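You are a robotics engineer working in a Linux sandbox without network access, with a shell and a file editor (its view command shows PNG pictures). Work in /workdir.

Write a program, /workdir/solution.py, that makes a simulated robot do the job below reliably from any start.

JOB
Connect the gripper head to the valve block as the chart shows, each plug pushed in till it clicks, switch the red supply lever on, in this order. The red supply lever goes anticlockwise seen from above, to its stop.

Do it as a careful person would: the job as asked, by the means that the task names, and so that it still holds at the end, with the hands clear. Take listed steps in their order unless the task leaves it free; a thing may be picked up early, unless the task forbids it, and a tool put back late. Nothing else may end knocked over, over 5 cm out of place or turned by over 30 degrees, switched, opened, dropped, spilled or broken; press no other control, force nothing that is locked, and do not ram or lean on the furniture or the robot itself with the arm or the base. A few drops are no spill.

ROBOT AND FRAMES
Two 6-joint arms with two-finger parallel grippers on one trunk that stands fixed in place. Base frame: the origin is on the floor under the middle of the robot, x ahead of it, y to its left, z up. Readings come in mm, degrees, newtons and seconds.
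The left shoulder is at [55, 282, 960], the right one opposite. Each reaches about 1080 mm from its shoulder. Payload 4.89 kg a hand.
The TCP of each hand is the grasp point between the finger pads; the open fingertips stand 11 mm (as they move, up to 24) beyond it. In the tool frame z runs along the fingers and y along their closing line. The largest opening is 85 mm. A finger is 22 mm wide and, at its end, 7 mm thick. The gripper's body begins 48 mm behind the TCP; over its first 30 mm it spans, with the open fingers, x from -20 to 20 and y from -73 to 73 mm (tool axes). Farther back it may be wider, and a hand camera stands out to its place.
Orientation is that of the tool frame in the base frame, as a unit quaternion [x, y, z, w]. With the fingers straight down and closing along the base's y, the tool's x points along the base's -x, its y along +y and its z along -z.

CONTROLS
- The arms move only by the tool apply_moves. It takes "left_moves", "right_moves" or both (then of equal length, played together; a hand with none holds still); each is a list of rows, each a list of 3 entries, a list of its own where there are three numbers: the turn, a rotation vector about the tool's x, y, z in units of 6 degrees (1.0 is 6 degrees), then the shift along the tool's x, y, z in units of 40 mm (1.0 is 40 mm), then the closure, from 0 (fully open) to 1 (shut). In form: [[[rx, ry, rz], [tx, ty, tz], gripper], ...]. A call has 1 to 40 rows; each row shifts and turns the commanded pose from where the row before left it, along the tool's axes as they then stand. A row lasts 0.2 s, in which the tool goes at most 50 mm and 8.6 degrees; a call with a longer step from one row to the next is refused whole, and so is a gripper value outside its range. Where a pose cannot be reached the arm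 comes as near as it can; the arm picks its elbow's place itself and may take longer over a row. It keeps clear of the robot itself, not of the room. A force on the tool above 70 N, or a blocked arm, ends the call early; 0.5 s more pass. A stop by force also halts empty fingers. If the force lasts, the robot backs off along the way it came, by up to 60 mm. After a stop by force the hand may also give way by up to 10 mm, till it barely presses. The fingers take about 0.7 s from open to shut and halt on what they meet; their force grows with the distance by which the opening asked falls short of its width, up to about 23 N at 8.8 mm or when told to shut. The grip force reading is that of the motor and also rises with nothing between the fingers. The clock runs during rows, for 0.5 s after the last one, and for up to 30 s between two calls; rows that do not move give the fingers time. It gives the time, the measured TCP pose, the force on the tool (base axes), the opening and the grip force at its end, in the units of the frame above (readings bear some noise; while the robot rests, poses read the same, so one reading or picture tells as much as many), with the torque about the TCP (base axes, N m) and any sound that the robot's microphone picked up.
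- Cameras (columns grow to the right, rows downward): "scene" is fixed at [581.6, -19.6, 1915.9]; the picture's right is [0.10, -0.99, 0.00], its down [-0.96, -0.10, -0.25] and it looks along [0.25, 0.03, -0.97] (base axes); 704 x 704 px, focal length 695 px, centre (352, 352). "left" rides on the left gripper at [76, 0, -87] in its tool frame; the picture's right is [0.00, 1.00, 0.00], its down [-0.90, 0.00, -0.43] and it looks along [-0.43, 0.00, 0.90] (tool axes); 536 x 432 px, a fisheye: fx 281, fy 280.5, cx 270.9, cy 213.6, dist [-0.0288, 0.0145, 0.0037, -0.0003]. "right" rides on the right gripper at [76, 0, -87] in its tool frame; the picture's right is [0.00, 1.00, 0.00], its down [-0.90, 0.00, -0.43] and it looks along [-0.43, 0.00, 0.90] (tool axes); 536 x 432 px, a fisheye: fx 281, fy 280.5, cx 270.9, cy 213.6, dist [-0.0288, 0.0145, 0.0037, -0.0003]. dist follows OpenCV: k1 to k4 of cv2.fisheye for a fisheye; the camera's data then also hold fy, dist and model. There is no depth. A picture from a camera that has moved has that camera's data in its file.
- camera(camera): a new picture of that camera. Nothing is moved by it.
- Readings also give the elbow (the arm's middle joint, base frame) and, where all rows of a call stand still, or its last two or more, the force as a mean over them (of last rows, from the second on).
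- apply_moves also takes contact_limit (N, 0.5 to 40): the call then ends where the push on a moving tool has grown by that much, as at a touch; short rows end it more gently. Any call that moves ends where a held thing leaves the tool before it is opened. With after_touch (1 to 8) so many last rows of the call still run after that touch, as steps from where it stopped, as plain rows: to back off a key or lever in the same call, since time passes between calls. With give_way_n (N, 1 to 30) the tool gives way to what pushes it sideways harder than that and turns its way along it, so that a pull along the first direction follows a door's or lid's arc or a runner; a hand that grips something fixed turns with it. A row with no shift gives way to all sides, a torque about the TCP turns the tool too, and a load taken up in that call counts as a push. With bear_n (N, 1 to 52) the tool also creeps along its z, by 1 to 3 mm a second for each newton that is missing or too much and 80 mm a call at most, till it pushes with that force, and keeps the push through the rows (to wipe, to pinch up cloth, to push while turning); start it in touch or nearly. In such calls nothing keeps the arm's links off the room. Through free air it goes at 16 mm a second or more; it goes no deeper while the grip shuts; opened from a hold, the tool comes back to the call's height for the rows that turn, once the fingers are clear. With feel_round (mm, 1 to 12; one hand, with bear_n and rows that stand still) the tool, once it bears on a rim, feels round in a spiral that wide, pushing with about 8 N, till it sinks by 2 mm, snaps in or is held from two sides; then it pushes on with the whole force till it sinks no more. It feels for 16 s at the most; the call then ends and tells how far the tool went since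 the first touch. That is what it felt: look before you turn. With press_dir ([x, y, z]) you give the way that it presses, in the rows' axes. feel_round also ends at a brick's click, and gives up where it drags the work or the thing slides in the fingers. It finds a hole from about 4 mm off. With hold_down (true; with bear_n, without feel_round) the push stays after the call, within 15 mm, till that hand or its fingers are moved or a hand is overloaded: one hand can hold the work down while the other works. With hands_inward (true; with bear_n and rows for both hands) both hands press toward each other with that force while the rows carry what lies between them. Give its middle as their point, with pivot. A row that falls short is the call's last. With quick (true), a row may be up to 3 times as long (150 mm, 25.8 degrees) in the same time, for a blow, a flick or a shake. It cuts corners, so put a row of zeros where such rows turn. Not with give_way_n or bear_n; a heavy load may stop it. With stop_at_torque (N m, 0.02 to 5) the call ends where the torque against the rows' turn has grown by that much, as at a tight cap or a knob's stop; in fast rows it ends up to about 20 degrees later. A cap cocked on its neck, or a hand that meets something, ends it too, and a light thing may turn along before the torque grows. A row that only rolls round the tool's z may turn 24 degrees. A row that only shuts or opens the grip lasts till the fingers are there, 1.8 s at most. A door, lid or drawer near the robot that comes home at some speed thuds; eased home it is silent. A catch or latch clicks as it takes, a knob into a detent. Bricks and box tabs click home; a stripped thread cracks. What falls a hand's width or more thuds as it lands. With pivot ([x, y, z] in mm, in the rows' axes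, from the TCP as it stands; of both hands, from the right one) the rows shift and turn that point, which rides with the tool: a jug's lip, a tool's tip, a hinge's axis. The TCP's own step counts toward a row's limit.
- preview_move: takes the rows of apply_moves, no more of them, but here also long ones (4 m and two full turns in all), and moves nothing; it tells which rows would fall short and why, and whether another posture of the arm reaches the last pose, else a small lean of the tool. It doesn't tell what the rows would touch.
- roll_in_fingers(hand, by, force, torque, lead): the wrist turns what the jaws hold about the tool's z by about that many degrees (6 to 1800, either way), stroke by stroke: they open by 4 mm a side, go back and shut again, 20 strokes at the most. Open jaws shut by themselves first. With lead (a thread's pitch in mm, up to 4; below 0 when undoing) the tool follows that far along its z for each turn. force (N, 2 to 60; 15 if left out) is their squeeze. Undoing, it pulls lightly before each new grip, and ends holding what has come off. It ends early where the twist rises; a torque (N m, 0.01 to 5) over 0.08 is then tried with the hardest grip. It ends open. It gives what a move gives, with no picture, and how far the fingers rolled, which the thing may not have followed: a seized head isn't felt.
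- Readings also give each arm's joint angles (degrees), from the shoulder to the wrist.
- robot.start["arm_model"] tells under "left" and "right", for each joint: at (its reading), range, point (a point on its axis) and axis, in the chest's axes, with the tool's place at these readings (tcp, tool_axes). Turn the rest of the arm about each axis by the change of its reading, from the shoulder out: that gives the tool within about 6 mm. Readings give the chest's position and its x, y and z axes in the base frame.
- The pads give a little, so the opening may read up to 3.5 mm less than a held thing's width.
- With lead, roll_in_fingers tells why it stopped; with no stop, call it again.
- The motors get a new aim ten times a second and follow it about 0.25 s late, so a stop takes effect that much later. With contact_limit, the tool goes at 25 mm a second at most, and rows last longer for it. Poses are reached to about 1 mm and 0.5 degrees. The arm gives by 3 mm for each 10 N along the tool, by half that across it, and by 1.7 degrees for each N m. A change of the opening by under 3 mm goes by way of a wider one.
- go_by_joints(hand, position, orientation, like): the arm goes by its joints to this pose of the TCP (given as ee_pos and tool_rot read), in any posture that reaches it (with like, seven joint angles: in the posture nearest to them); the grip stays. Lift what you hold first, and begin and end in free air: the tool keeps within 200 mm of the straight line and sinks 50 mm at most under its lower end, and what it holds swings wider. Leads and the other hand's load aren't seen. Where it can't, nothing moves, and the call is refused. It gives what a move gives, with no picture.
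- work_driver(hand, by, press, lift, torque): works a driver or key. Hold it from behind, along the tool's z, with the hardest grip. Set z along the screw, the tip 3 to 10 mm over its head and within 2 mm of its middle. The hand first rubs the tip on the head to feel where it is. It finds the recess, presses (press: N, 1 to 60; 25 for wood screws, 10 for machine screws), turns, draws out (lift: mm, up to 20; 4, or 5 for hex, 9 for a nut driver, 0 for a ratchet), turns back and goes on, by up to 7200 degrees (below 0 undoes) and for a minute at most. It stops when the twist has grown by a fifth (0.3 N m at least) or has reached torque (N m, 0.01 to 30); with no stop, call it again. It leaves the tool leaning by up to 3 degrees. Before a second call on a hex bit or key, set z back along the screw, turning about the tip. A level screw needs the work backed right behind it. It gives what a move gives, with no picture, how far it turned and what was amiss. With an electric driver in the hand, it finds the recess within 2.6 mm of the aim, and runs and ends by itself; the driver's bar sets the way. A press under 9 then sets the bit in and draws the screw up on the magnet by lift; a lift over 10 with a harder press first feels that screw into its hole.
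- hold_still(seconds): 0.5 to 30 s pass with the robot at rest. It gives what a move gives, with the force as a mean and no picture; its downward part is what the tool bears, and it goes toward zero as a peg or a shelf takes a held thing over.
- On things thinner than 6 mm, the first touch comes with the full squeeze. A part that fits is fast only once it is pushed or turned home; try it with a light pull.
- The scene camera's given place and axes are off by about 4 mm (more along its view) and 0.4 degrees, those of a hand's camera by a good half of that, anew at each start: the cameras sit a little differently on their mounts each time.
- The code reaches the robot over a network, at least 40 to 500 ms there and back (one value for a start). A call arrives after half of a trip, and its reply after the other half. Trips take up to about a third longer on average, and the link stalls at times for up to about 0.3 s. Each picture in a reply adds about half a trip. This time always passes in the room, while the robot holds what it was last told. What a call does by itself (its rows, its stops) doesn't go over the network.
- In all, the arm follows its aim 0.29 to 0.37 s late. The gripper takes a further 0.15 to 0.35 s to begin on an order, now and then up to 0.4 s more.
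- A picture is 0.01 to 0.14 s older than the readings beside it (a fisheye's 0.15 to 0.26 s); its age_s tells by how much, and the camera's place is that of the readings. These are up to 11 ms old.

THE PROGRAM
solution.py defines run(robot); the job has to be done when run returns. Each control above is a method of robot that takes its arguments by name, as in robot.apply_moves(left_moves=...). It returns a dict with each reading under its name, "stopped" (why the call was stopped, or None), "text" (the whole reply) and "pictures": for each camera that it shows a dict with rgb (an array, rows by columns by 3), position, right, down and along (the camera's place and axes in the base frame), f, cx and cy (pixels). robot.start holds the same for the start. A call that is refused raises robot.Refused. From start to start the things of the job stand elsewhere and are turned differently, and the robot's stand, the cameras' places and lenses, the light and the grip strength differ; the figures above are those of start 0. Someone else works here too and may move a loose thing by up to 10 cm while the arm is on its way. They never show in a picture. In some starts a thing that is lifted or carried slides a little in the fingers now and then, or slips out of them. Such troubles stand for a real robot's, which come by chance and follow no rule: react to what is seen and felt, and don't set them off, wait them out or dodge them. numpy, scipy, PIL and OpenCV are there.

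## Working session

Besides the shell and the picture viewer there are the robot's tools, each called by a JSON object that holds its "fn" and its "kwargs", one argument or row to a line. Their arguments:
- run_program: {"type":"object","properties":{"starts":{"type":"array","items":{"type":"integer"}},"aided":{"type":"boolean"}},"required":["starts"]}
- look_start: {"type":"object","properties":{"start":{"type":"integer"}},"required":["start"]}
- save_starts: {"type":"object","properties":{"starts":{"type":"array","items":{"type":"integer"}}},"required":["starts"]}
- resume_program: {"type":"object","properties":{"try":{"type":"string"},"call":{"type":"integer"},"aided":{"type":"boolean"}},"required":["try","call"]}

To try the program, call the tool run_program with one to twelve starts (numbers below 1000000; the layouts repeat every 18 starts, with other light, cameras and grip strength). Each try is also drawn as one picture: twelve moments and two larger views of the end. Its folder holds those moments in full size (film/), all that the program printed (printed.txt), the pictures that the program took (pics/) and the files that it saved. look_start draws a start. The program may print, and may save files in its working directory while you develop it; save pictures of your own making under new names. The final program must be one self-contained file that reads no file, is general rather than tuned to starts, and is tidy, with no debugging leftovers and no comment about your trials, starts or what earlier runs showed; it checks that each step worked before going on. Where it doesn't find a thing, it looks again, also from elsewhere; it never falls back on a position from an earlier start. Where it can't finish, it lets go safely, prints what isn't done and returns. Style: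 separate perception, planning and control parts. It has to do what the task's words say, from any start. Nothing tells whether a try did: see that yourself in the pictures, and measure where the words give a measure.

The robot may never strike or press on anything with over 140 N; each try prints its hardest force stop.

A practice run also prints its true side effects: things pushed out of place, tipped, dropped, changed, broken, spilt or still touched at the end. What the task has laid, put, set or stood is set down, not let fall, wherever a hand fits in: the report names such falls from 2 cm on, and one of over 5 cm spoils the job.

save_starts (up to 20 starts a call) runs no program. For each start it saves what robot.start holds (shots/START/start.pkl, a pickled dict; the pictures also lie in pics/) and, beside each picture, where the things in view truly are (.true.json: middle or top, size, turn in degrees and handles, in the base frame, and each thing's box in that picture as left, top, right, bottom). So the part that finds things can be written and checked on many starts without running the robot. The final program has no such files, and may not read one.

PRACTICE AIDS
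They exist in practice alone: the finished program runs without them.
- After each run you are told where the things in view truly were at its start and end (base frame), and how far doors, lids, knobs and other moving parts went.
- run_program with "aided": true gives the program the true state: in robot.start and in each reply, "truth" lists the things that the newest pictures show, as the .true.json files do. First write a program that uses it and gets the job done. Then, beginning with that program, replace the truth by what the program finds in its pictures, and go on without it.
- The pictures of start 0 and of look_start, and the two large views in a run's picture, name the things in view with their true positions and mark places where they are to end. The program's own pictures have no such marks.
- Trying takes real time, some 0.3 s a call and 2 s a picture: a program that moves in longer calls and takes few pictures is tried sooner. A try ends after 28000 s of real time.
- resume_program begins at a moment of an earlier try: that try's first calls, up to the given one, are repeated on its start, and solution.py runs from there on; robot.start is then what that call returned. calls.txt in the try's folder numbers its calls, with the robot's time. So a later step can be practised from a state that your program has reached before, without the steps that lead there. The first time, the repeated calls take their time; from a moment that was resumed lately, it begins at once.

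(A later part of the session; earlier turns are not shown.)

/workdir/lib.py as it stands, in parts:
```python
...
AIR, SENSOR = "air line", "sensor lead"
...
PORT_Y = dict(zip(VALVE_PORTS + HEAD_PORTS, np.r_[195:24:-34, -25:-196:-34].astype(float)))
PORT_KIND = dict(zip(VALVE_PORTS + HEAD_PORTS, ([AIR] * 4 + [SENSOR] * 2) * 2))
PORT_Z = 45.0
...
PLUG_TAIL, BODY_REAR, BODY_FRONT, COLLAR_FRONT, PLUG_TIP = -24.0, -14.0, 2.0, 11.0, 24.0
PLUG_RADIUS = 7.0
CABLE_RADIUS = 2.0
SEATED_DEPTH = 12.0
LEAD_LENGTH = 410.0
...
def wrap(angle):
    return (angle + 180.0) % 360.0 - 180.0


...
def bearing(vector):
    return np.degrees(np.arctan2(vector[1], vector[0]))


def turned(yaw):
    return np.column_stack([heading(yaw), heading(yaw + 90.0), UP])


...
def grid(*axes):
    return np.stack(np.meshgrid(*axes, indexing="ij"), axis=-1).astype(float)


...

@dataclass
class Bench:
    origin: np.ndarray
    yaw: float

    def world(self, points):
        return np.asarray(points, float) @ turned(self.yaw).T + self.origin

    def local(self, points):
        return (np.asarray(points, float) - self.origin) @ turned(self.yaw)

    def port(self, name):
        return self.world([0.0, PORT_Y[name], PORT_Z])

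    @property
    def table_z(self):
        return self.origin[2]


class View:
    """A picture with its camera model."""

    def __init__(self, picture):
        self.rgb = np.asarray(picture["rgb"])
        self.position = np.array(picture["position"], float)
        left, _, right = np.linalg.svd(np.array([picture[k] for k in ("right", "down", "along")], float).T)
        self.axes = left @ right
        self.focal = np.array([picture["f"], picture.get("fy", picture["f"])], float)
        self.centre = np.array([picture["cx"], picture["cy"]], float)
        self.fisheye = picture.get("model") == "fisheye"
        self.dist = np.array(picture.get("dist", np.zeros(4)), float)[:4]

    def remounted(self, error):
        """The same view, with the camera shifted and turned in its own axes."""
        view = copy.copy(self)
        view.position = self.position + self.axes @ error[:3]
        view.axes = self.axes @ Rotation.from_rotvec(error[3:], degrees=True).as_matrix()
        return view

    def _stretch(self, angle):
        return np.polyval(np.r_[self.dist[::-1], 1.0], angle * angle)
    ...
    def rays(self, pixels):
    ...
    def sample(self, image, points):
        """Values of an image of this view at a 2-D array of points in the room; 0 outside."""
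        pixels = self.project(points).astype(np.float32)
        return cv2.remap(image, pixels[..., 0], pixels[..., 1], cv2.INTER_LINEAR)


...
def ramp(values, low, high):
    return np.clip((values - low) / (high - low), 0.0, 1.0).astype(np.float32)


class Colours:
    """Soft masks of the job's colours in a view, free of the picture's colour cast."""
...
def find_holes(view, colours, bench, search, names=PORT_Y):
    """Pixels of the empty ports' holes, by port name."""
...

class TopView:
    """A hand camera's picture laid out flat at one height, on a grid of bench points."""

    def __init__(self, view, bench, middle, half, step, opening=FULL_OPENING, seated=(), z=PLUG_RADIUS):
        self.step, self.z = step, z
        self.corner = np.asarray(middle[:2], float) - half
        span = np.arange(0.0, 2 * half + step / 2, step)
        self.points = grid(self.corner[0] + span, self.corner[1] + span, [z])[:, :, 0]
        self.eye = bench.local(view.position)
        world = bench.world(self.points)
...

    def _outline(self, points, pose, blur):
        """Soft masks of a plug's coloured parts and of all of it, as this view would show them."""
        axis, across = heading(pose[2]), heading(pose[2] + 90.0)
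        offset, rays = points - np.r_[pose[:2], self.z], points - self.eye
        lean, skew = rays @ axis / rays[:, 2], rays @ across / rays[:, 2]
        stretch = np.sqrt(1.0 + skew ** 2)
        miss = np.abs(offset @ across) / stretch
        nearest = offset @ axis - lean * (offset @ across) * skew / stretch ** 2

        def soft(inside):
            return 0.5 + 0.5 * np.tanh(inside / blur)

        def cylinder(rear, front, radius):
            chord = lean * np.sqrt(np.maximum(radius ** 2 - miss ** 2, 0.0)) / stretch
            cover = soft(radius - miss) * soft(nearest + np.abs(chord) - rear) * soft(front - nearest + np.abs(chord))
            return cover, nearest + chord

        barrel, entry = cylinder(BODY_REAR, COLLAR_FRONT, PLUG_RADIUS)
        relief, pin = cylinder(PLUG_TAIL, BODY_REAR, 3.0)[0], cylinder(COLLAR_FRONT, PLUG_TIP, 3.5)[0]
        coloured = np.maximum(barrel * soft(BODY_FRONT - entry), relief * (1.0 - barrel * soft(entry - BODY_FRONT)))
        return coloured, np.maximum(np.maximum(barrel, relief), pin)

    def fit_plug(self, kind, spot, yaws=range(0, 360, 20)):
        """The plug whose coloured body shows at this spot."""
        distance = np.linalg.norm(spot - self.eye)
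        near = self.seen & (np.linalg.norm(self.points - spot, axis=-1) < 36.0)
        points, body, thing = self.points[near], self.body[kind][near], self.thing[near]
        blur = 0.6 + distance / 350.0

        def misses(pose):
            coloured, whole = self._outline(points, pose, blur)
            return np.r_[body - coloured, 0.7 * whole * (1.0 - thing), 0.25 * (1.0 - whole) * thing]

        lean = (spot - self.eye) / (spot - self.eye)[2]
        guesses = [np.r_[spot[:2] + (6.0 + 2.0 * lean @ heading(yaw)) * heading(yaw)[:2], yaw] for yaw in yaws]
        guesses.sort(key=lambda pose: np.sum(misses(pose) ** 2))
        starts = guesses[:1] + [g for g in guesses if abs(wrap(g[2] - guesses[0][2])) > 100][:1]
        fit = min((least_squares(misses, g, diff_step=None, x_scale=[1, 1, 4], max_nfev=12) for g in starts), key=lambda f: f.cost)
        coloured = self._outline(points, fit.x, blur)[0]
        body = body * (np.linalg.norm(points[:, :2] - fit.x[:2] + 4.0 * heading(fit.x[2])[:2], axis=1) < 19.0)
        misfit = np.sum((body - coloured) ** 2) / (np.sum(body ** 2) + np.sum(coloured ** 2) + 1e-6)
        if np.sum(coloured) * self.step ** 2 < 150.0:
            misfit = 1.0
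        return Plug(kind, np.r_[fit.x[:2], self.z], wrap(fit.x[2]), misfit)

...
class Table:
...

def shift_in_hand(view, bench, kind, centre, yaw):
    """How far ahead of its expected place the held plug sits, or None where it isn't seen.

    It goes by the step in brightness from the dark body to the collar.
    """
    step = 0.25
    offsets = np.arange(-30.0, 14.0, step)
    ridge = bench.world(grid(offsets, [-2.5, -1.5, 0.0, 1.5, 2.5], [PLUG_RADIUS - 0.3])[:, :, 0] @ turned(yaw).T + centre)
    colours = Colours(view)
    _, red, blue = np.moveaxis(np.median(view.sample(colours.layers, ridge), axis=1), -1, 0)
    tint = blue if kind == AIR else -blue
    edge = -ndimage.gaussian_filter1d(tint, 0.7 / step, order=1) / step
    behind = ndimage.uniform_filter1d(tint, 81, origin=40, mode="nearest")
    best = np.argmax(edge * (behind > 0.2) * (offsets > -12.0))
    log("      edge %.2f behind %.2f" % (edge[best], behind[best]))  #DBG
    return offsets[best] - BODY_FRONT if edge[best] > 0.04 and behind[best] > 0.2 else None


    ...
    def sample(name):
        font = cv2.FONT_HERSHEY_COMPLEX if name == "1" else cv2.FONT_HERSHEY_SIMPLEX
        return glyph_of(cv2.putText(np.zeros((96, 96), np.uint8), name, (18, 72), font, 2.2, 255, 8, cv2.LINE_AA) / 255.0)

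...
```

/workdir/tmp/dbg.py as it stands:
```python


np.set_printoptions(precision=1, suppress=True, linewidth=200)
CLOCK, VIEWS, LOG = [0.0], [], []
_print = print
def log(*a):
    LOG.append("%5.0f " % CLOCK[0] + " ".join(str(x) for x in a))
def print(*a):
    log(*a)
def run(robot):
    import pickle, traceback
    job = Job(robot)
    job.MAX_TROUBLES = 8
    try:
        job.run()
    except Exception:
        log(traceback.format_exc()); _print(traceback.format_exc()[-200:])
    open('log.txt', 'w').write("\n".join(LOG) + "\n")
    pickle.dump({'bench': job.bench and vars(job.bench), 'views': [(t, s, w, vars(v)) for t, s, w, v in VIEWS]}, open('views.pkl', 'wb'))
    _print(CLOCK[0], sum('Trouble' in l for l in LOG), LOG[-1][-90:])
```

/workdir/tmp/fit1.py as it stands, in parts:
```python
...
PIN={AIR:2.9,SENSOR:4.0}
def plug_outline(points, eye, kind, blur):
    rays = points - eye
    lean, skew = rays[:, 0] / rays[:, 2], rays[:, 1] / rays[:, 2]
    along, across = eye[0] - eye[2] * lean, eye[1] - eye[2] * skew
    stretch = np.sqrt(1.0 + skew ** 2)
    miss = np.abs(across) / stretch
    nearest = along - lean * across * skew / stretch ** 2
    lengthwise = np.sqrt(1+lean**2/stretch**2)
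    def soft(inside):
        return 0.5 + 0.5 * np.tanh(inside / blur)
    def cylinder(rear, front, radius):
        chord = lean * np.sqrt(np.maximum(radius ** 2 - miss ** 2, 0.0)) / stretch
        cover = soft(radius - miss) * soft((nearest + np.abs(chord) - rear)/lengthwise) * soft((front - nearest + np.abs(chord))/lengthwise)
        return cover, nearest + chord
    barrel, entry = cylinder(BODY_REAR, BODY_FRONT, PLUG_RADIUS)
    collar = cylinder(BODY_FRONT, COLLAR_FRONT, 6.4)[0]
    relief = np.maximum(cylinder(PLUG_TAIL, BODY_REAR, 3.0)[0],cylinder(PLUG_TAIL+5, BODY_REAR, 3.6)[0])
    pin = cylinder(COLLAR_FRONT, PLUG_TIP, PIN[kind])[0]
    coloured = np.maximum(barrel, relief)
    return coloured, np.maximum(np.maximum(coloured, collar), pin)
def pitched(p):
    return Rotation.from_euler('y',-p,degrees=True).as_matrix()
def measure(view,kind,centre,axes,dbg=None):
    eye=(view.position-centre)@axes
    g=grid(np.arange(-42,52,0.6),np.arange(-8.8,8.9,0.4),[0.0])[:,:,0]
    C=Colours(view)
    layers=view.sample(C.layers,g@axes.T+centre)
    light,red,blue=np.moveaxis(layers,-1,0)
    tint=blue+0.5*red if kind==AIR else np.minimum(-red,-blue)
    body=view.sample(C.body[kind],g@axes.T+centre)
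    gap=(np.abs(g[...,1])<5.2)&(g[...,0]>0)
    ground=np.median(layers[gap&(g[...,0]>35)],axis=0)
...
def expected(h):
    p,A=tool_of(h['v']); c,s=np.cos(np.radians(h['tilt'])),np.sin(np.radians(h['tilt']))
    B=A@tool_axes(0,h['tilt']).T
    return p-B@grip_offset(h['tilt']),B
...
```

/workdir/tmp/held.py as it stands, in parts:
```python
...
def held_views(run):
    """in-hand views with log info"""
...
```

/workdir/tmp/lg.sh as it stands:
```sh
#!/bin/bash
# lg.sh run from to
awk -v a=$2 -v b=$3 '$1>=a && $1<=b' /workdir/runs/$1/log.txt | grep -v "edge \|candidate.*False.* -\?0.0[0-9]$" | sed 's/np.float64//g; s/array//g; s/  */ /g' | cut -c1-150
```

View /workdir/tmp/z.png

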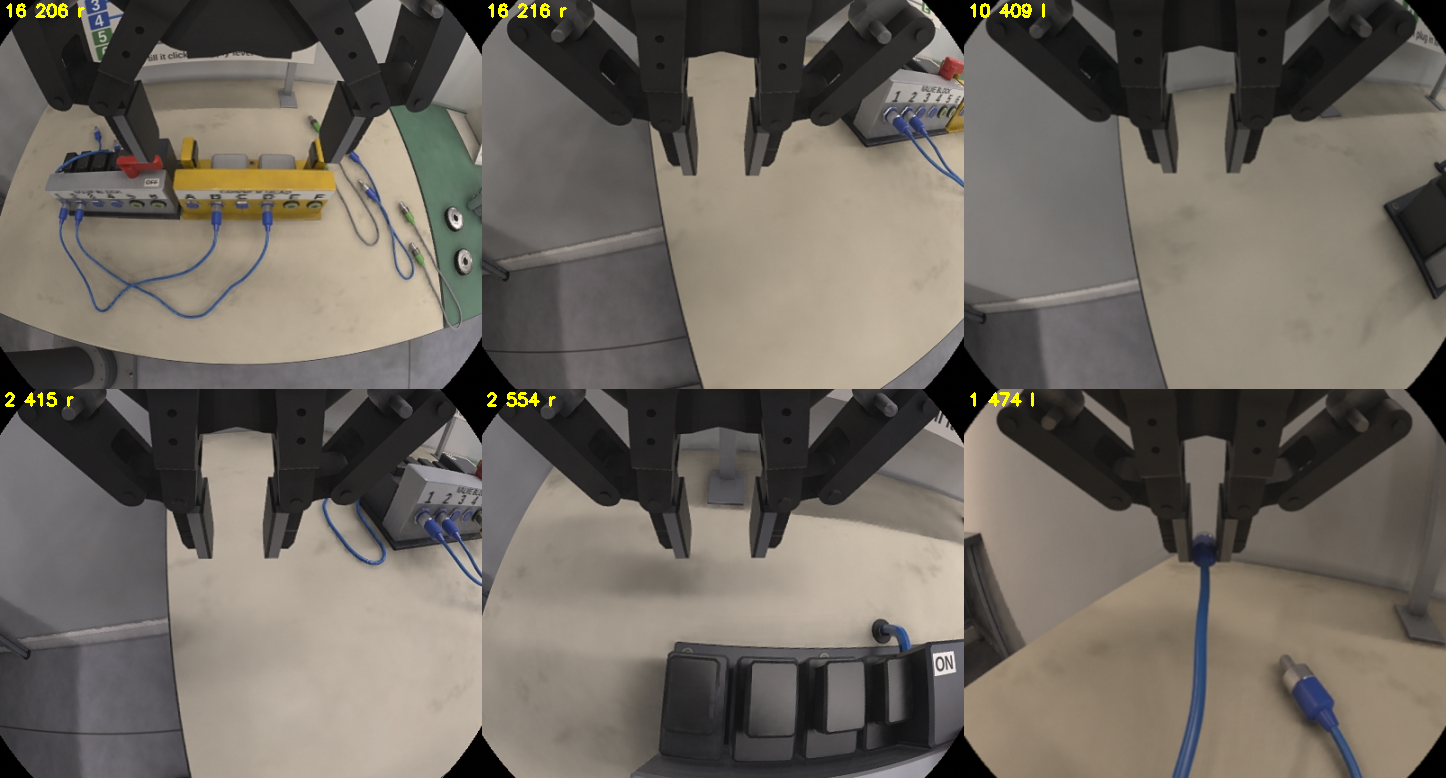

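```bash
cd /workdir && ls runs; wc -l runs/00[1-5]*/printed.txt; grep -h -i "snap" -B14 -A2 runs/00[2-5]*/printed.txt | cut -c1-140 | head -70
```

```text
002_start0
003_start0
004_start0
005_start0
006_start1
006_start10
006_start13
006_start16
006_start2
006_start7
007_start0
007_start10
007_start13
007_start2
008_start0
008_start1
008_start10
008_start16
008_start2
008_start7
   36 runs/002_start0/printed.txt
   37 runs/003_start0/printed.txt
   99 runs/004_start0/printed.txt
   16 runs/005_start0/printed.txt
  188 total
push [ 785.4 -123.8  795.1] err [-1.26  1.77 -0.44] [-0.61 -0.21 -0.41] t 133.4 F [-2.9  2.4  0.1] w 13.8 None []
   tip [2.24 0.31 0.27]
push [ 787.8 -123.6  795.2] err [-0.36  1.97 -0.34] [-0.61 -0.21 -0.41] t 135.2 F [-2.4  3.1 -0.2] w 13.8 None []
   tip [4.64 0.51 0.37]
push [ 788.6 -123.8  795. ] err [-1.06  1.77 -0.54] [-0.62 -0.1  -0.52] t 137.0 F [-3.9  0.6  1.2] w 13.8 None []
   tip [5.4  0.37 0.11]
push [ 789.1 -123.5  795.1] err [-2.06  2.07 -0.44] [-0.74  0.02 -0.51] t 138.7 F [-5.9  1.7  1.8] w 13.8 None []
   tip [5.86 0.72 0.15]
push [ 789.9 -123.5  795.2] err [-2.76  2.07 -0.34] [-0.73  0.13 -0.4 ] t 140.4 F [-8.   0.9  1.4] w 13.8 None []
   tip [6.62 0.66 0.19]
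push [ 790.7 -123.5  795.4] err [-3.46  2.07 -0.14] [-0.61  0.24 -0.41] t 142.1 F [-10.5   0.9   2.6] w 13.8 None []
   tip [7.38 0.61 0.32]
push [ 793.  -123.6  795.2] err [-2.66  1.97 -0.34] [-0.61  0.02 -0.41] t 143.8 F [-9.1  0.6  3.5] w 13.8 None []
   tip [9.76 0.51 0.25]
push [ 794.8 -123.4  795.4] err [-2.36  2.17 -0.14] [-0.49  0.02 -0.3 ] t 145.5 F [-7.7 -0.9  3.4] w 13.8 None ['heard: snap']
   tip [11.56  0.61  0.44]
push [ 795.  -123.4  795.6] err [-3.66  2.17  0.06] [-0.49  0.36 -0.3 ] t 147.2 F [-13.1  -0.5   1.9] w 13.8 None []
```

```bash
cd /workdir/tmp && cat > fit2.py <<'E'
from fit1 import *
H=[h for s in (0,1,2,7,10,16) for h in held_views(f'008_start{s}')]
def measure2(view,kind,centre,axes):
    eye=(view.position-centre)@axes
    g=grid(np.arange(-42,25,0.8),np.arange(-12,12.1,0.5),[0.0])[:,:,0]
    C=Colours(view)
    body=view.sample(C.body[kind],g@axes.T+centre)
    P=g.reshape(-1,3); b=body.ravel()
    def model(x):
        R=pitched(x[3])@turned(x[4]); return plug_outline((P-x[:3])@R,(eye-x[:3])@R,kind,0.7)
    def res(x):
        c,w=model(x)
        return np.r_[b-c,x[:3]/[4,1.5,.2]*3,x[3:]/4]
    fit=least_squares(res,[0,0,0,0,0],x_scale=[1,1,1,3,3],max_nfev=25)
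    return fit.x
for h in H:
    if h['n']!=1: continue
    b,v=h['bench'],h['v']
    f=find_holes(v,Colours(v),b,4.0,[h['port']])
    d=None
    if f:
        r=v.rays(f[h['port']])@turned(b.yaw); e=b.local(v.position); d=(e-r*e[0]/r[0]-[0,PORT_Y[h['port']],PORT_Z])[1:]
    c,A=expected(h); x=measure2(v,PORT_KIND[h['port']],c,A)
    p=b.local(c+A@x[:3])-[0,PORT_Y[h['port']],PORT_Z]
    print(h['run'][9:],int(h['t']),h['side'][0],h['port'],'t%d'%h['tilt'],'hole',d if d is None else d.round(1),'plug y %.1f yaw %.1f+%.1f p %.0f'%(p[1],wrap(bearing(A[:,0])-b.yaw),x[4],x[3]),h['res'][:50])
E
time python3 fit2.py
```

```text
0 107 r 2 t10 hole [-0.   0.3] plug y 0.3 yaw 0.1+0.3 p -11 0,0:2.7 P9.5 f-23.9 z5.6 snap
0 144 r D t10 hole [-0.3  0. ] plug y -0.0 yaw -0.0+0.5 p -10 0,0:3.3 P12.5 f-15.8 z4.9 snap
0 199 r 5 t10 hole [-0.   0.5] plug y 0.0 yaw -0.0+0.4 p -18 
0 256 r F t10 hole [-0.  0.] plug y 1.0 yaw -0.0+0.4 p -13 0,0:3.1 P13.0 f-13.9 z2.8 snap
0 295 r 5 t10 hole [-0.3  0. ] plug y 1.6 yaw -0.2+0.4 p -18 0,0:2.7 P11.4 f-19.2 z2.6 snap
0 356 l B t20 hole [-0.   0.8] plug y 0.9 yaw 0.2+0.3 p -13 0,0:2.8 P12.9 f-12.6 z0.6 snap
0 390 l 1 t10 hole [-0.3  0.3] plug y 0.1 yaw 0.3+0.3 p -10 0,0:-0.3 0,2.5:-0.3 0,-2.5:3.4 P12.4 f-14.7 z4.3 s
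0 456 l 4 t10 hole [-0.   0.3] plug y -0.4 yaw 0.3+-0.1 p -13 0,0:3.0 P12.6 f-18.5 z4.6 snap
0 493 l C t10 hole [-0.   0.8] plug y 1.0 yaw 0.1+-0.1 p -15 0,0:2.6 P12.6 f-12.5 z1.5 snap
0 599 l A t0 hole [-0.3  0.3] plug y 1.1 yaw 0.3+0.9 p 17 0,0:3.0 P12.5 f-15. z2.7 snap
0 639 l 3 t10 hole [-0.   0.3] plug y 1.1 yaw 0.2+0.0 p -18 0,0:3.5 P4.2 f-3.6 z1.3 NO
1 92 r 2 t20 hole [-0.3  0. ] plug y 2.5 yaw 0.1+2.8 p 4 0,0:3.1 P12.1 f-17.6 z1.6 snap
1 121 r D t10 hole [-0.  0.] plug y 1.3 yaw -0.3+1.5 p 5 0,0:2.9 P11.9 f-16.2 z2.7 snap
1 163 r 5 t10 hole [-0.3 -0.2] plug y -0.1 yaw -0.1+2.7 p -8 0,0:3.3 P12.8 f-12.9 z0.4 snap
1 189 r F t10 hole [-0.  -0.2] plug y 2.0 yaw 0.1+1.0 p -3 0,0:2.8 P12.7 f-15.2 z1.1 snap
1 237 r B t10 hole [-0.3  0. ] plug y -0.9 yaw 0.0+0.8 p 3 0,0:2.7 P12.0 f-19.2 z1.4 snap
1 266 r 1 t10 hole [-0.3  0.3] plug y 1.7 yaw -0.1+2.3 p 2 0,0:2.7 P12.5 f-13.2 z2.7 snap
1 315 r E t20 hole [-0.5 -0.2] plug y 1.0 yaw -0.1+0.6 p 1 0,0:3.4 P13.3 f-16.3 z0.1 snap
1 344 r 6 t10 hole [-0.  0.] plug y 3.3 yaw 0.1+2.0 p -9 0,0:2.6 P13.1 f-12.7 z1.3 snap
1 396 l 4 t10 hole [-0.   0.5] plug y 1.2 yaw 0.3+0.7 p -8 0,0:3.3 P12.5 f-10.6 z1.8 snap
1 438 r C t10 hole [-0.3  0. ] plug y 2.4 yaw 0.1+2.0 p 6 0,0:2.2 P11.0 f-22.8 z3.4 snap
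1 524 l 3 t10 hole [0.2 0.5] plug y -0.9 yaw 0.2+0.1 p -6 0,0:3.1 P11.3 f-20.1 z-2.3 NO
1 590 r A t10 hole [-0.3  0. ] plug y 1.5 yaw 0.0+1.1 p 5 0,0:-0.9 0,2.5:2.0 P11.8 f-18.3 z0.2 snap
1 624 r 3 t10 hole [-0.3 -0.2] plug y 2.0 yaw -0.0+0.5 p 4 0,0:2.5 P12.2 f-14.2 z4.4 snap
2 98 r 2 t10 hole [ 0.2 -0.2] plug y 0.9 yaw 0.1+0.7 p -2 0,0:3.2 P11.7 f-22.7 z4.4 snap
2 132 r D t10 hole [-0.  0.] plug y -0.2 yaw -0.3+0.3 p -2 0,0:1.8 P13.3 f-19.2 z-1.8 snap
2 183 r 5 t10 hole [-0.3 -0.2] plug y 0.6 yaw -0.1+0.5 p -11 0,0:3.3 P12.9 f-11. z1. snap
2 217 r F t10 hole [0. 0.] plug y 0.1 yaw -0.3+0.7 p -10 0,0:4.3 P13.7 f-12.7 z2.7 snap
2 269 r B t10 hole [0.2 0. ] plug y 1.9 yaw -0.1+0.6 p -1 0,0:-0.5 0,2.5:-0.4 0,-2.5:4.4 P12.5 f-10.5 z4.3 s
2 315 r 1 t10 hole [ 0.5 -0.5] plug y -0.9 yaw -0.1+0.6 p -4 0,0:2.8 P11.4 f-24.2 z6.2 snap
2 360 r 6 t20 hole [-0.   0.5] plug y -0.2 yaw 0.1+1.1 p -8 0,0:3.3 P12.9 f-16.9 z-1.4 snap
2 391 r E t10 hole [-0.2  0. ] plug y -1.2 yaw -0.1+0.1 p -10 0,0:3.8 P12.5 f-15.6 z0.4 snap
2 457 r 4 t20 hole [-0.2  0.3] plug y -2.0 yaw 0.2+1.2 p 0 0,0:3.2 P12.9 f-14.1 z1.6 snap
2 489 r C t10 hole [-0.  0.] plug y -0.2 yaw 0.1+0.7 p 4 0,0:1.1 0,2.5:0.8 0,-2.5:1.0 0,5:0.9 2.2,0:1.1 -2.
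2 654 r 3 t10 hole [-0.  -0.5] plug y -0.5 yaw 0.1+1.2 p -2 0,0:-0.9 0,2.5:-0.9 0,-2.5:-1.0 0,5:-0.9 2.2,0:1.8
2 704 r A t10 hole [0.  0.3] plug y -1.2 yaw -0.2+1.2 p -2 0,0:2.7 P12.5 f-14.9 z3.5 snap
7 107 l 2 t20 hole [-0.3  0. ] plug y 0.8 yaw -0.1+0.6 p -6 0,0:2.8 P11.8 f-12.7 z0.5 snap
7 141 l D t10 hole [-0.  -0.5] plug y 0.1 yaw 0.0+0.6 p -6 0,0:4.5 P11.6 f-16.1 z-0.1 snap
7 191 l B t10 hole [-0.  -0.2] plug y 1.7 yaw 0.2+0.5 p -9 0,0:3.1 P11.8 f-15.8 z4.8 snap
7 226 l 1 t10 hole [-0.3  0.3] plug y 0.5 yaw 0.2+1.1 p -6 0,0:3.2 P12.1 f-20.4 z5.1 snap
7 274 l A t10 hole [-0.  0.] plug y 0.3 yaw 0.2+1.3 p -8 0,0:-1.2 0,2.5:2.3 P12.5 f-19.9 z0.5 snap
7 312 l 3 t10 hole [-0.  -0.2] plug y 1.5 yaw 0.1+0.8 p -10 0,0:2.5 P12.2 f-13.2 z4. snap
7 363 r 5 t10 hole [0.  0.8] plug y 0.7 yaw -0.3+-1.2 p -18 0,0:3.4 P13.1 f-11.8 z4.6 snap
7 395 r F t10 hole [ 0.  -0.2] plug y -0.3 yaw -0.4+-0.4 p -15 0,0:3.4 P12.3 f-13.3 z1.7 snap
7 445 r 6 t10 hole [0.3 0. ] plug y -2.1 yaw -0.1+-1.4 p -19 0,0:2.5 P12.6 f-16.1 z1.7 snap
7 478 r E t10 hole [0.  0.3] plug y -0.8 yaw -0.5+-0.2 p -16 0,0:3.4 P12.4 f-17.2 z5.2 snap
7 714 r C t30 hole None plug y 1.0 yaw -0.1+0.6 p -10 0,0:4.4 P13.2 f-10. z1.2 snap
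7 750 l 4 t10 hole [-0.   0.3] plug y -0.6 yaw 0.5+0.7 p -5 0,0:-1.5 0,2.5:-1.2 0,-2.5:-1.3 0,5:-1.3 2.2,0:-1.
7 814 l 4 t10 hole [-0.5  0. ] plug y 2.5 yaw -0.0+1.0 p -6 0,0:3.1 P11.9 f-22.2 z5.2 snap
10 96 r F t10 hole [-0.2 -0.2] plug y -1.8 yaw 0.0+0.1 p -8 0,0:-1.3 0,2.5:-1.1 0,-2.5:1.1 0,5:-1.1 2.2,0:3.1 
10 145 l 5 t10 hole [-0.  0.] plug y 1.5 yaw 0.5+0.1 p -13 0,0:4.2 P11.6 f-21.2 z6. snap
10 191 l D t10 hole [0. 0.] plug y 0.0 yaw 0.4+0.1 p -7 0,0:2.9 P11.7 f-18.8 z3.4 snap
10 219 l 2 t10 hole [0.2 0.3] plug y 1.7 yaw 0.5+-0.0 p -7 0,0:2.8 P11.5 f-22.4 z3.9 snap
10 268 l B t10 hole [ 0.  -0.2] plug y -0.4 yaw -0.0+0.3 p -7 0,0:2.6 P12.0 f-16. z3.2 snap
10 301 l 1 t10 hole [0.3 0.5] plug y -0.9 yaw -0.1+0.7 p -7 0,0:2.4 P12.1 f-20.7 z5.7 snap
10 348 l 4 t30 hole [ 0.  -1.2] plug y 0.2 yaw 0.0+-0.6 p 1 0,0:4.0 P13.0 f-13.9 z3.4 snap
10 386 l C t10 hole None plug y 0.4 yaw -0.0+1.2 p -7 0,0:2.6 P11.4 f-17.5 z4. snap
10 462 l 3 t10 hole [0.  0.5] plug y -0.7 yaw -0.1+0.2 p -7 0,0:2.5 P12.6 f-14.5 z0.8 snap
10 494 l A t10 hole [0.  0.8] plug y -0.9 yaw -0.3+0.8 p -9 0,0:4.9 P11.3 f-19.3 z5.3 snap
10 546 r E t30 hole [ 0.  -0.2] plug y -2.7 yaw -0.2+1.1 p -5 0,0:1.4 0,2.5:1.5 P2.6 f-1.8 z-0.5 NO
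10 649 r E t10 hole [-0.3 -0.7] plug y 0.3 yaw 0.1+-0.3 p -10 0,0:2.2 P12.2 f-16.1 z5. snap
10 680 r 6 t10 hole [-0.  -0.2] plug y 1.9 yaw -0.1+-0.1 p -10 0,0:3.1 P12.5 f-14.8 z2.3 snap
16 89 r 2 t10 hole [0.2 0.3] plug y -0.0 yaw 0.3+-0.1 p -6 0,0:4.0 P11.2 f-15.5 z0.6 snap
16 115 r D t10 hole [0.5 0. ] plug y 2.0 yaw 0.2+-0.1 p -6 0,0:2.4 P11.1 f-18.9 z1.1 snap
16 161 r B t10 hole [0.5 0. ] plug y 1.4 yaw 0.6+0.0 p -8 0,0:3.0 P12.1 f-17.3 z6.3 snap
16 189 r 1 t10 hole [-0.  -0.2] plug y 1.4 yaw 0.4+0.2 p -8 0,0:2.9 P12.1 f-18.7 z3.7 snap
16 258 r 5 t30 hole None plug y 2.5 yaw 0.6+-0.1 p -10 0,0:2.9 P13.9 f-8.4 z1.8 snap
16 290 r F t10 hole None plug y 4.1 yaw 0.6+0.1 p -12 0,0:3.5 P13.0 f-12.2 z-1.6 snap
16 336 r C t40 hole None plug y 2.8 yaw 0.4+0.3 p -4 0,0:-3.6 0,2.5:-3.3 0,-2.5:1.9 P5.5 f-2.3 z-0.5 NO
16 380 r 4 t10 hole [0.2 0. ] plug y 1.8 yaw 1.1+0.2 p -8 0,0:3.2 P13.0 f-13.4 z2.9 snap
16 520 l 3 t0 hole [0. 0.] plug y -0.8 yaw -0.1+-0.4 p -2 0,0:1.7 P1.9 f-3.1 z0.3 NO
real	0m17.317s
user	0m14.770s
sys	0m0.585s
```

```bash
cd /workdir/tmp && cat > land.py <<'E'
import re,sys,glob,numpy as np
for f in sorted(sum((glob.glob(f'/workdir/runs/{p}*/log.txt') for p in sys.argv[1:]),[])):
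    Q=None
    for l in open(f):
        m=re.search(r'LEAD (\w) (\w+) \[(.*?)\].*tilt (\d+).*Q \[(.*?)\]',l)
        if m: Q=np.array(m.group(5).split(),float); info=(m.group(1),m.group(2)[0],m.group(4))
        m=re.search(r'END +(\w) (\w+) \[(.*?)\] yaw (\S+).*cost (\S+)',l)
        if m and Q is not None:
            P=np.array(m.group(3).split(),float); print(f.split('/')[-2][4:],*info,Q[:2],(P-Q)[:2].round(),m.group(4),m.group(5)); Q=None
E
python3 land.py 008; cd ..; tmp/lg.sh 008_start10 510 530
```

```text
start0 2 r 10 [-115.  -45.] [-21.  12.] -76 0.0
start0 F r 10 [-125. -360.] [-28.  -2.] -75 0.0
start0 B l 20 [-115.  150.] [24. -1.] 40 0.2
start0 4 l 10 [-115. -135.] [-4.  4.] -89 0.0
start0 A l 0 [-105.  240.] [  6. -37.] 71 1.4
start1 2 r 20 [-105.  -30.] [-13.  -2.] -65 0.2
start1 5 r 10 [-115. -195.] [ 24. -11.] -53 0.2
start1 B r 10 [-115. -285.] [-13. -31.] -54 0.5
start1 E r 20 [-115. -345.] [16. 25.] -55 0.4
start1 4 l 10 [-115.  270.] [-97. -37.] -160 4.9
start1 A r 10 [-115. -225.] [-10.  -7.] -91 0.0
start10 F r 10 [-115.   30.] [-1. 14.] 51 0.2
start10 D l 10 [-115.  105.] [72. 14.] 37 5.0
start10 B l 10 [-115.  195.] [-24. -44.] 78 0.1
start10 4 l 30 [-115.  285.] [-96. -28.] -177 7.3
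start10 3 l 10 [-115.  330.] [-7. 47.] 87 0.2
start10 E r 10 [-115. -345.] [-20. -24.] -83 0.1
start16 2 r 10 [-115.  -15.] [ -8. -32.] -37 1.0
start16 B r 10 [-115. -240.] [-6. 62.] -29 0.3
start16 5 r 30 [-75. 330.] [-22.   4.] 60 0.2
start16 C r 40 [-115. -270.] [11. 43.] -38 0.7
start2 2 r 10 [-115.  -15.] [-45. -15.] -85 0.1
start2 5 r 10 [-115.  240.] [-16. -32.] 101 0.0
start2 B r 10 [-115. -240.] [-6. 47.] -74 0.0
start2 6 r 20 [-115. -225.] [ 34. -13.] -67 2.1
start2 4 r 20 [-115.  315.] [ 42. -38.] 0 1.3
start2 3 r 10 [-115.  330.] [-11. -41.] 39 0.1
start7 2 l 20 [-115.  -75.] [-29. -29.] -88 0.0
start7 B l 10 [-125.  165.] [-34.  78.] 91 0.1
start7 A l 10 [-105.  240.] [-87. -46.] 164 3.7
start7 5 r 10 [-105. -195.] [ 22. -10.] -50 0.3
start7 6 r 10 [-125. -225.] [22. -2.] -68 0.1
start7 C r 30 [-145. -255.] [-55.  92.] 79 3.4
 518 LEAD E right [ 199.7 -299. 7. ] yaw -27 tilt 30 twist 12 cost 3.6 Q [-115. -345. 7.] plugs 2
 521 hover (([-0.2, 0.5, 0. ]), 0, (0.03)) 3.8
 525 lowered [-0.4 -1.3 1.8] [-0.7 0.4 -0.1] None
 528 shut 13.9 [ 0.3 -0.5 -0.4]
 529 in hand 13.9 2.75
```

```bash
cd /workdir && cp -r src tmp/src_008 && cp lib.py tmp/lib008.py && python3 - <<'E'
import re
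p='src/22_leads.py'; s=open(p).read()
a=s.index('    def _outline(self'); b=s.index('    def fit_plug')
s=s[:a]+s[b:]
s=s.replace('''class TopView:
    """A hand camera's picture''','''def plug_outline(points, eye, kind, blur):
    """Soft masks of a plug's coloured parts and of all of it, as seen from an eye at points in its own frame."""
    rays = points - eye
    lean, skew = rays[:, 0] / rays[:, 2], rays[:, 1] / rays[:, 2]
    along, across = eye[0] - eye[2] * lean, eye[1] - eye[2] * skew
    stretch = np.sqrt(1.0 + skew ** 2)
    miss = np.abs(across) / stretch
    nearest = along - lean * across * skew / stretch ** 2
    end_blur = blur * np.sqrt(1.0 + (lean / stretch) ** 2)

    def soft(inside):
        return 0.5 + 0.5 * np.tanh(inside)

    def cylinder(rear, front, radius):
        chord = lean * np.sqrt(np.maximum(radius ** 2 - miss ** 2, 0.0)) / stretch
        ends = soft((nearest + np.abs(chord) - rear) / end_blur) * soft((front - nearest + np.abs(chord)) / end_blur)
        return soft((radius - miss) / blur) * ends, soft((BODY_FRONT - nearest - chord) / end_blur)

    barrel, on_body = cylinder(BODY_REAR, COLLAR_FRONT, PLUG_RADIUS)
    relief = cylinder(PLUG_TAIL, BODY_REAR, RELIEF_RADIUS)[0]
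    pin = cylinder(COLLAR_FRONT, PLUG_TIP, PIN_RADIUS[kind])[0]
    coloured = np.maximum(barrel * on_body, relief * (1.0 - barrel * (1.0 - on_body)))
    return coloured, np.maximum(np.maximum(barrel, relief), pin)


def mismatch(seen, expected):
    return np.sum((seen - expected) ** 2) / (np.sum(seen ** 2) + np.sum(expected ** 2) + 1e-6)


class TopView:
    """A hand camera's picture''')
s=s.replace('''        def misses(pose):
            coloured, whole = self._outline(points, pose, blur)
''','''        def outline(pose):
            middle, axes = np.r_[pose[:2], self.z], turned(pose[2])
            return plug_outline((points - middle) @ axes, (self.eye - middle) @ axes, kind, blur)

        def misses(pose):
            coloured, whole = outline(pose)
''')
s=s.replace("diff_step=None, ","").replace("self._outline(points, fit.x, blur)[0]","outline(fit.x)[0]")
s=s.replace('''        misfit = np.sum((body - coloured) ** 2) / (np.sum(body ** 2) + np.sum(coloured ** 2) + 1e-6)
        if np.sum(coloured) * self.step ** 2 < 150.0:
            misfit = 1.0
''','''        misfit = mismatch(body, coloured) if np.sum(coloured) * self.step ** 2 > 150.0 else 1.0
''')
a=s.index('def shift_in_hand')
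s=s[:a]+'''@dataclass
class Seat:
    """How a plug sits in the fingers, against how it was expected to."""
    shift: np.ndarray
    pitch: float
    doubt: float


def seat_in_hand(view, kind, middle, axes, with_pin):
    """Fits the held plug about its expected middle and axes, or gives None.

    The coloured body gives the shift.  The pitch needs the pin, and so a plain ground behind it.
    """
    colours = Colours(view)
    strip = grid(np.arange(-38.0, 44.0, 0.7), np.arange(-8.5, 8.6, 0.5), [0.0])[:, :, 0]
    points, eye = strip.reshape(-1, 3), (view.position - middle) @ axes
    body = view.sample(colours.body[kind], strip @ axes.T + middle).ravel()
    layers = view.sample(colours.layers, strip @ axes.T + middle).reshape(-1, 3)

    def outline(pose):
        shift, turn = np.r_[pose[:2], 0.0], Rotation.from_euler("y", -pose[2], degrees=True).as_matrix()
        return plug_outline((points - shift) @ turn, (eye - shift) @ turn, kind, 0.7)

    def best(misses, guesses):
        return min((least_squares(misses, guess, x_scale=[1, 1, 3], max_nfev=15) for guess in guesses), key=lambda fit: fit.cost).x

    pose = best(lambda pose: np.r_[body - outline(pose)[0], 0.5 * pose[0], pose[1], 10.0 * pose[2]], [np.zeros(3)])
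    doubt = 0.0
    if with_pin:
        gap = (np.abs(points[:, 1] - pose[1]) < 5.0) & (points[:, 0] > 0.0)
        ground = np.median(layers[gap & (points[:, 0] > 34.0)], axis=0)
        thing = ramp(np.linalg.norm((layers[gap] - ground) * [1.0, 1.5, 1.5], axis=-1), 0.08, 0.25)

        def misses(pose):
            coloured, whole = outline(pose)
            return np.r_[body - coloured, 1.5 * (thing - whole[gap]), 0.5 * pose[0], 0.1 * pose[2]]

        pose = best(misses, [pose + [0.0, 0.0, pitch] for pitch in (-8.0, 8.0)])
        doubt = np.mean((thing - outline(pose)[1][gap]) ** 2)
    if mismatch(body, outline(pose)[0]) > 0.25:
        return None
    return Seat(np.r_[pose[:2], 0.0], pose[2], doubt)
'''
open(p,'w').write(s)
p='src/10_geometry.py'; s=open(p).read()
s=s.replace("PLUG_RADIUS = 7.0\nCABLE_RADIUS = 2.0\n","PLUG_RADIUS, RELIEF_RADIUS = 7.0, 3.2\nPIN_RADIUS = {AIR: 2.9, SENSOR: 4.0}\n")
open(p,'w').write(s)
E
grep -n CABLE_RADIUS src/*; ./build.sh tmp/dbg.py; cd tmp; cat > fit3.py <<'E'
from held import *
from fit1 import expected
H=[h for s in (0,1,2,7,10,16) for h in held_views(f'008_start{s}')]
t0=time.time()
for i,h in enumerate(H):
    if h['n']: continue
    k=PORT_KIND[h['port']]; f=lambda s: 'None' if s is None else '%5.1f %5.1f %5.1f %.3f'%(*s.shift[:2],s.pitch,s.doubt)
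    a=seat_in_hand(h['v'],k,*expected(h),True); b=seat_in_hand(h['v'],k,*expected(h),False)
    n=H[i+1] if i+1<len(H) and H[i+1]['n']==1 else None
    c=n and seat_in_hand(n['v'],k,*expected(n),False)
    print(h['run'][9:],int(h['t']),k[0],'t%d'%h['tilt'],f(a),'|',b and b.shift[0].round(1),c and c.shift[0].round(1),h['res'][:22] if ' P' not in h['res'][:10] or 'NO' in h['res'] else '')
print(time.time()-t0)
E
python3 fit3.py
```

```text
0 87 a t10  -0.2  -0.1  -2.5 0.005 | -0.1 -2.8 
0 140 a t10   1.3  -0.2  -2.9 0.004 | 1.4 0.6 
0 180 s t10   0.1  -0.1  -4.8 0.127 | 0.1 -0.8 
0 237 s t10   2.2  -0.1  -3.1 0.008 | 2.1 1.9 
0 289 s t10   0.7  -0.2  -5.2 0.021 | 0.5 -0.1 
0 337 a t20  -1.0  -0.8  -6.5 0.011 | -0.7 -1.1 
0 387 a t10   0.7  -0.9  -0.9 0.069 | 0.8 1.1 0,0:-0.3 0,2.5:-0.3 0,
0 436 a t10  -0.9  -0.8   2.7 0.102 | -1.3 None 
0 488 a t10  -0.7  -0.8  -5.2 0.005 | -0.7 None 
0 552 a t10  -2.2  -0.7  -3.0 0.003 | -2.3 None 
0 580 a t0  -0.8  -0.7  -3.7 0.004 | -0.6 -1.5 
0 635 a t10  -1.4  -0.7 -12.2 0.004 | -1.0 None 0,0:3.5 P4.2 f-3.6 z1.
1 74 a t20   4.3  -2.2   2.5 0.009 | 3.8 3.5 
1 117 a t10   5.8  -2.2   3.5 0.015 | 5.1 5.0 
1 146 s t10   2.9  -2.4   9.5 0.050 | 1.9 1.6 
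1 186 s t10   5.2  -2.3   3.7 0.018 | 4.7 4.9 
1 217 a t10   2.6  -2.4   3.4 0.113 | 2.1 2.7 
1 260 a t10   4.3  -2.2   4.4 0.015 | 3.5 3.2 
1 298 s t20   3.1  -2.4   4.4 0.014 | 2.4 3.1 
1 340 s t10   2.9  -2.3   4.3 0.018 | 2.3 1.3 
1 380 a t10  -0.3  -1.1  -1.4 0.004 | -0.6 -0.5 
1 430 a t10   2.9  -2.3   4.1 0.058 | 2.1 2.2 
1 474 a t40  -1.2  -1.0  -8.4 0.008 | -1.9 None 
1 508 a t10   0.1  -1.7   8.4 0.226 | -0.5 -1.2 0,0:3.1 P11.3 f-20.1 z
1 571 a t10   3.0  -2.4   2.6 0.025 | 2.6 2.6 0,0:-0.9 0,2.5:2.0 P11
1 619 a t10   4.8  -2.3   2.4 0.014 | 4.3 3.8 
2 79 a t10   4.4  -0.1   0.3 0.005 | 4.2 4.5 
2 127 a t10   3.2  -0.1  -0.4 0.015 | 3.2 2.7 
2 163 s t10   2.8   0.1   7.1 0.097 | 2.0 1.5 
2 212 s t10   3.6   0.1  -3.8 0.007 | 3.6 4.0 
2 249 a t10   3.1  -0.0   2.0 0.008 | 2.7 2.8 0,0:-0.5 0,2.5:-0.4 0,
2 310 a t10   3.2  -0.1  -0.6 0.012 | 3.2 2.5 
2 343 s t20   2.0  -0.2  -0.1 0.012 | 1.8 1.2 
2 387 s t10   2.5  -0.1  -0.8 0.014 | 2.3 1.9 
2 439 a t20   2.5  -0.4  -1.2 0.054 | 2.8 3.0 
2 484 a t10   4.8  -0.1   9.0 0.014 | 3.6 3.7 0,0:1.1 0,2.5:0.8 0,-2
2 634 a t10   3.6  -0.0   0.4 0.008 | 3.4 3.5 0,0:-0.9 0,2.5:-0.9 0,
2 700 a t10   1.3  -0.1   0.5 0.009 | 1.1 1.1 
7 88 a t20  -1.9  -2.4  -3.1 0.007 | -1.7 -1.7 
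7 137 a t10  -1.0  -2.3  -2.0 0.008 | -1.0 -1.7 
7 174 a t10   0.3  -2.7  -0.8 0.008 | 0.0 0.1 
7 222 a t10   1.6  -2.3  37.4 0.168 | -1.9 -2.1 
7 257 a t10  -1.7  -2.3  -1.7 0.005 | -1.6 None 0,0:-1.2 0,2.5:2.3 P12
7 306 a t10  -2.9  -2.2 -13.1 0.054 | -1.7 -2.0 
7 346 s t10  -0.9   3.9  -3.1 0.007 | -1.6 -1.3 
7 391 s t10  -1.7   3.8  -2.8 0.006 | -2.2 -2.2 
7 428 s t10  -2.1   3.8  -3.7 0.007 | -2.8 -2.8 
7 474 s t10  -1.6   3.8  -5.3 0.006 | -1.9 -1.9 
7 697 a t30  -0.9   3.9  -2.4 0.009 | -0.8 -1.5 
7 746 a t10  -1.8  -2.3  -2.2 0.005 | -1.7 -2.1 0,0:-1.5 0,2.5:-1.2 0,
7 812 a t10  -1.8  -2.2  -2.5 0.135 | -2.0 -2.0 
10 77 s t10   3.6  -0.7   0.9 0.011 | 3.3 3.3 0,0:-1.3 0,2.5:-1.1 0,
10 142 s t10  -0.5   0.3  -1.6 0.005 | -0.8 -0.6 
10 174 a t10   1.8   0.4  -1.1 0.004 | 1.7 1.7 
10 217 a t10  -1.7   0.4 -23.3 0.057 | 1.7 1.9 
10 251 a t10   2.4   0.4  -1.9 0.003 | 2.4 2.4 
10 297 a t10   1.3   0.5  -1.3 0.011 | 1.1 1.3 
10 331 a t30  -1.2   0.4  -7.5 0.013 | -0.0 0.9 
10 379 a t10   1.0   0.6  -1.9 0.048 | 1.0 None 
10 442 a t10   0.8   0.2   9.8 0.177 | 0.4 0.2 
10 489 a t10   0.5   0.5   0.1 0.024 | 0.2 -0.2 
10 529 s t30   5.9  -0.6  -2.6 0.008 | 5.8 6.4 0,0:1.4 0,2.5:1.5 P2.6
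10 597 s t10   3.3  -0.3   6.1 0.175 | 3.0 None 
10 632 s t10   2.6  -0.8  -2.9 0.012 | 2.3 3.2 
10 676 s t10   4.5  -0.7   1.3 0.010 | 4.2 4.1 
16 72 a t10  -2.5  -0.6   1.0 0.005 | -2.5 None 
16 113 a t10  -1.8  -0.5  -3.2 0.003 | -1.6 -1.7 
16 142 a t10  -1.3  -0.6  -3.0 0.004 | -1.1 -1.3 
16 185 a t10  -2.8  -0.5  -3.4 0.004 | -2.5 None 
16 238 s t30  -1.4  -0.6  -2.8 0.005 | -1.5 -1.7 
16 285 s t10  -1.8  -0.4  -3.2 0.016 | -1.9 -1.4 
16 321 a t40  -6.7   0.0  -6.4 0.040 | -5.4 -5.8 0,0:-3.6 0,2.5:-3.3 0,
16 376 a t10  -2.8  -0.6  -4.0 0.072 | -2.9 -3.0 
16 503 a t0   7.7   2.6  -0.8 0.013 | 7.4 8.3 0,0:1.7 P1.9 f-3.1 z0.
23.482472896575928
```

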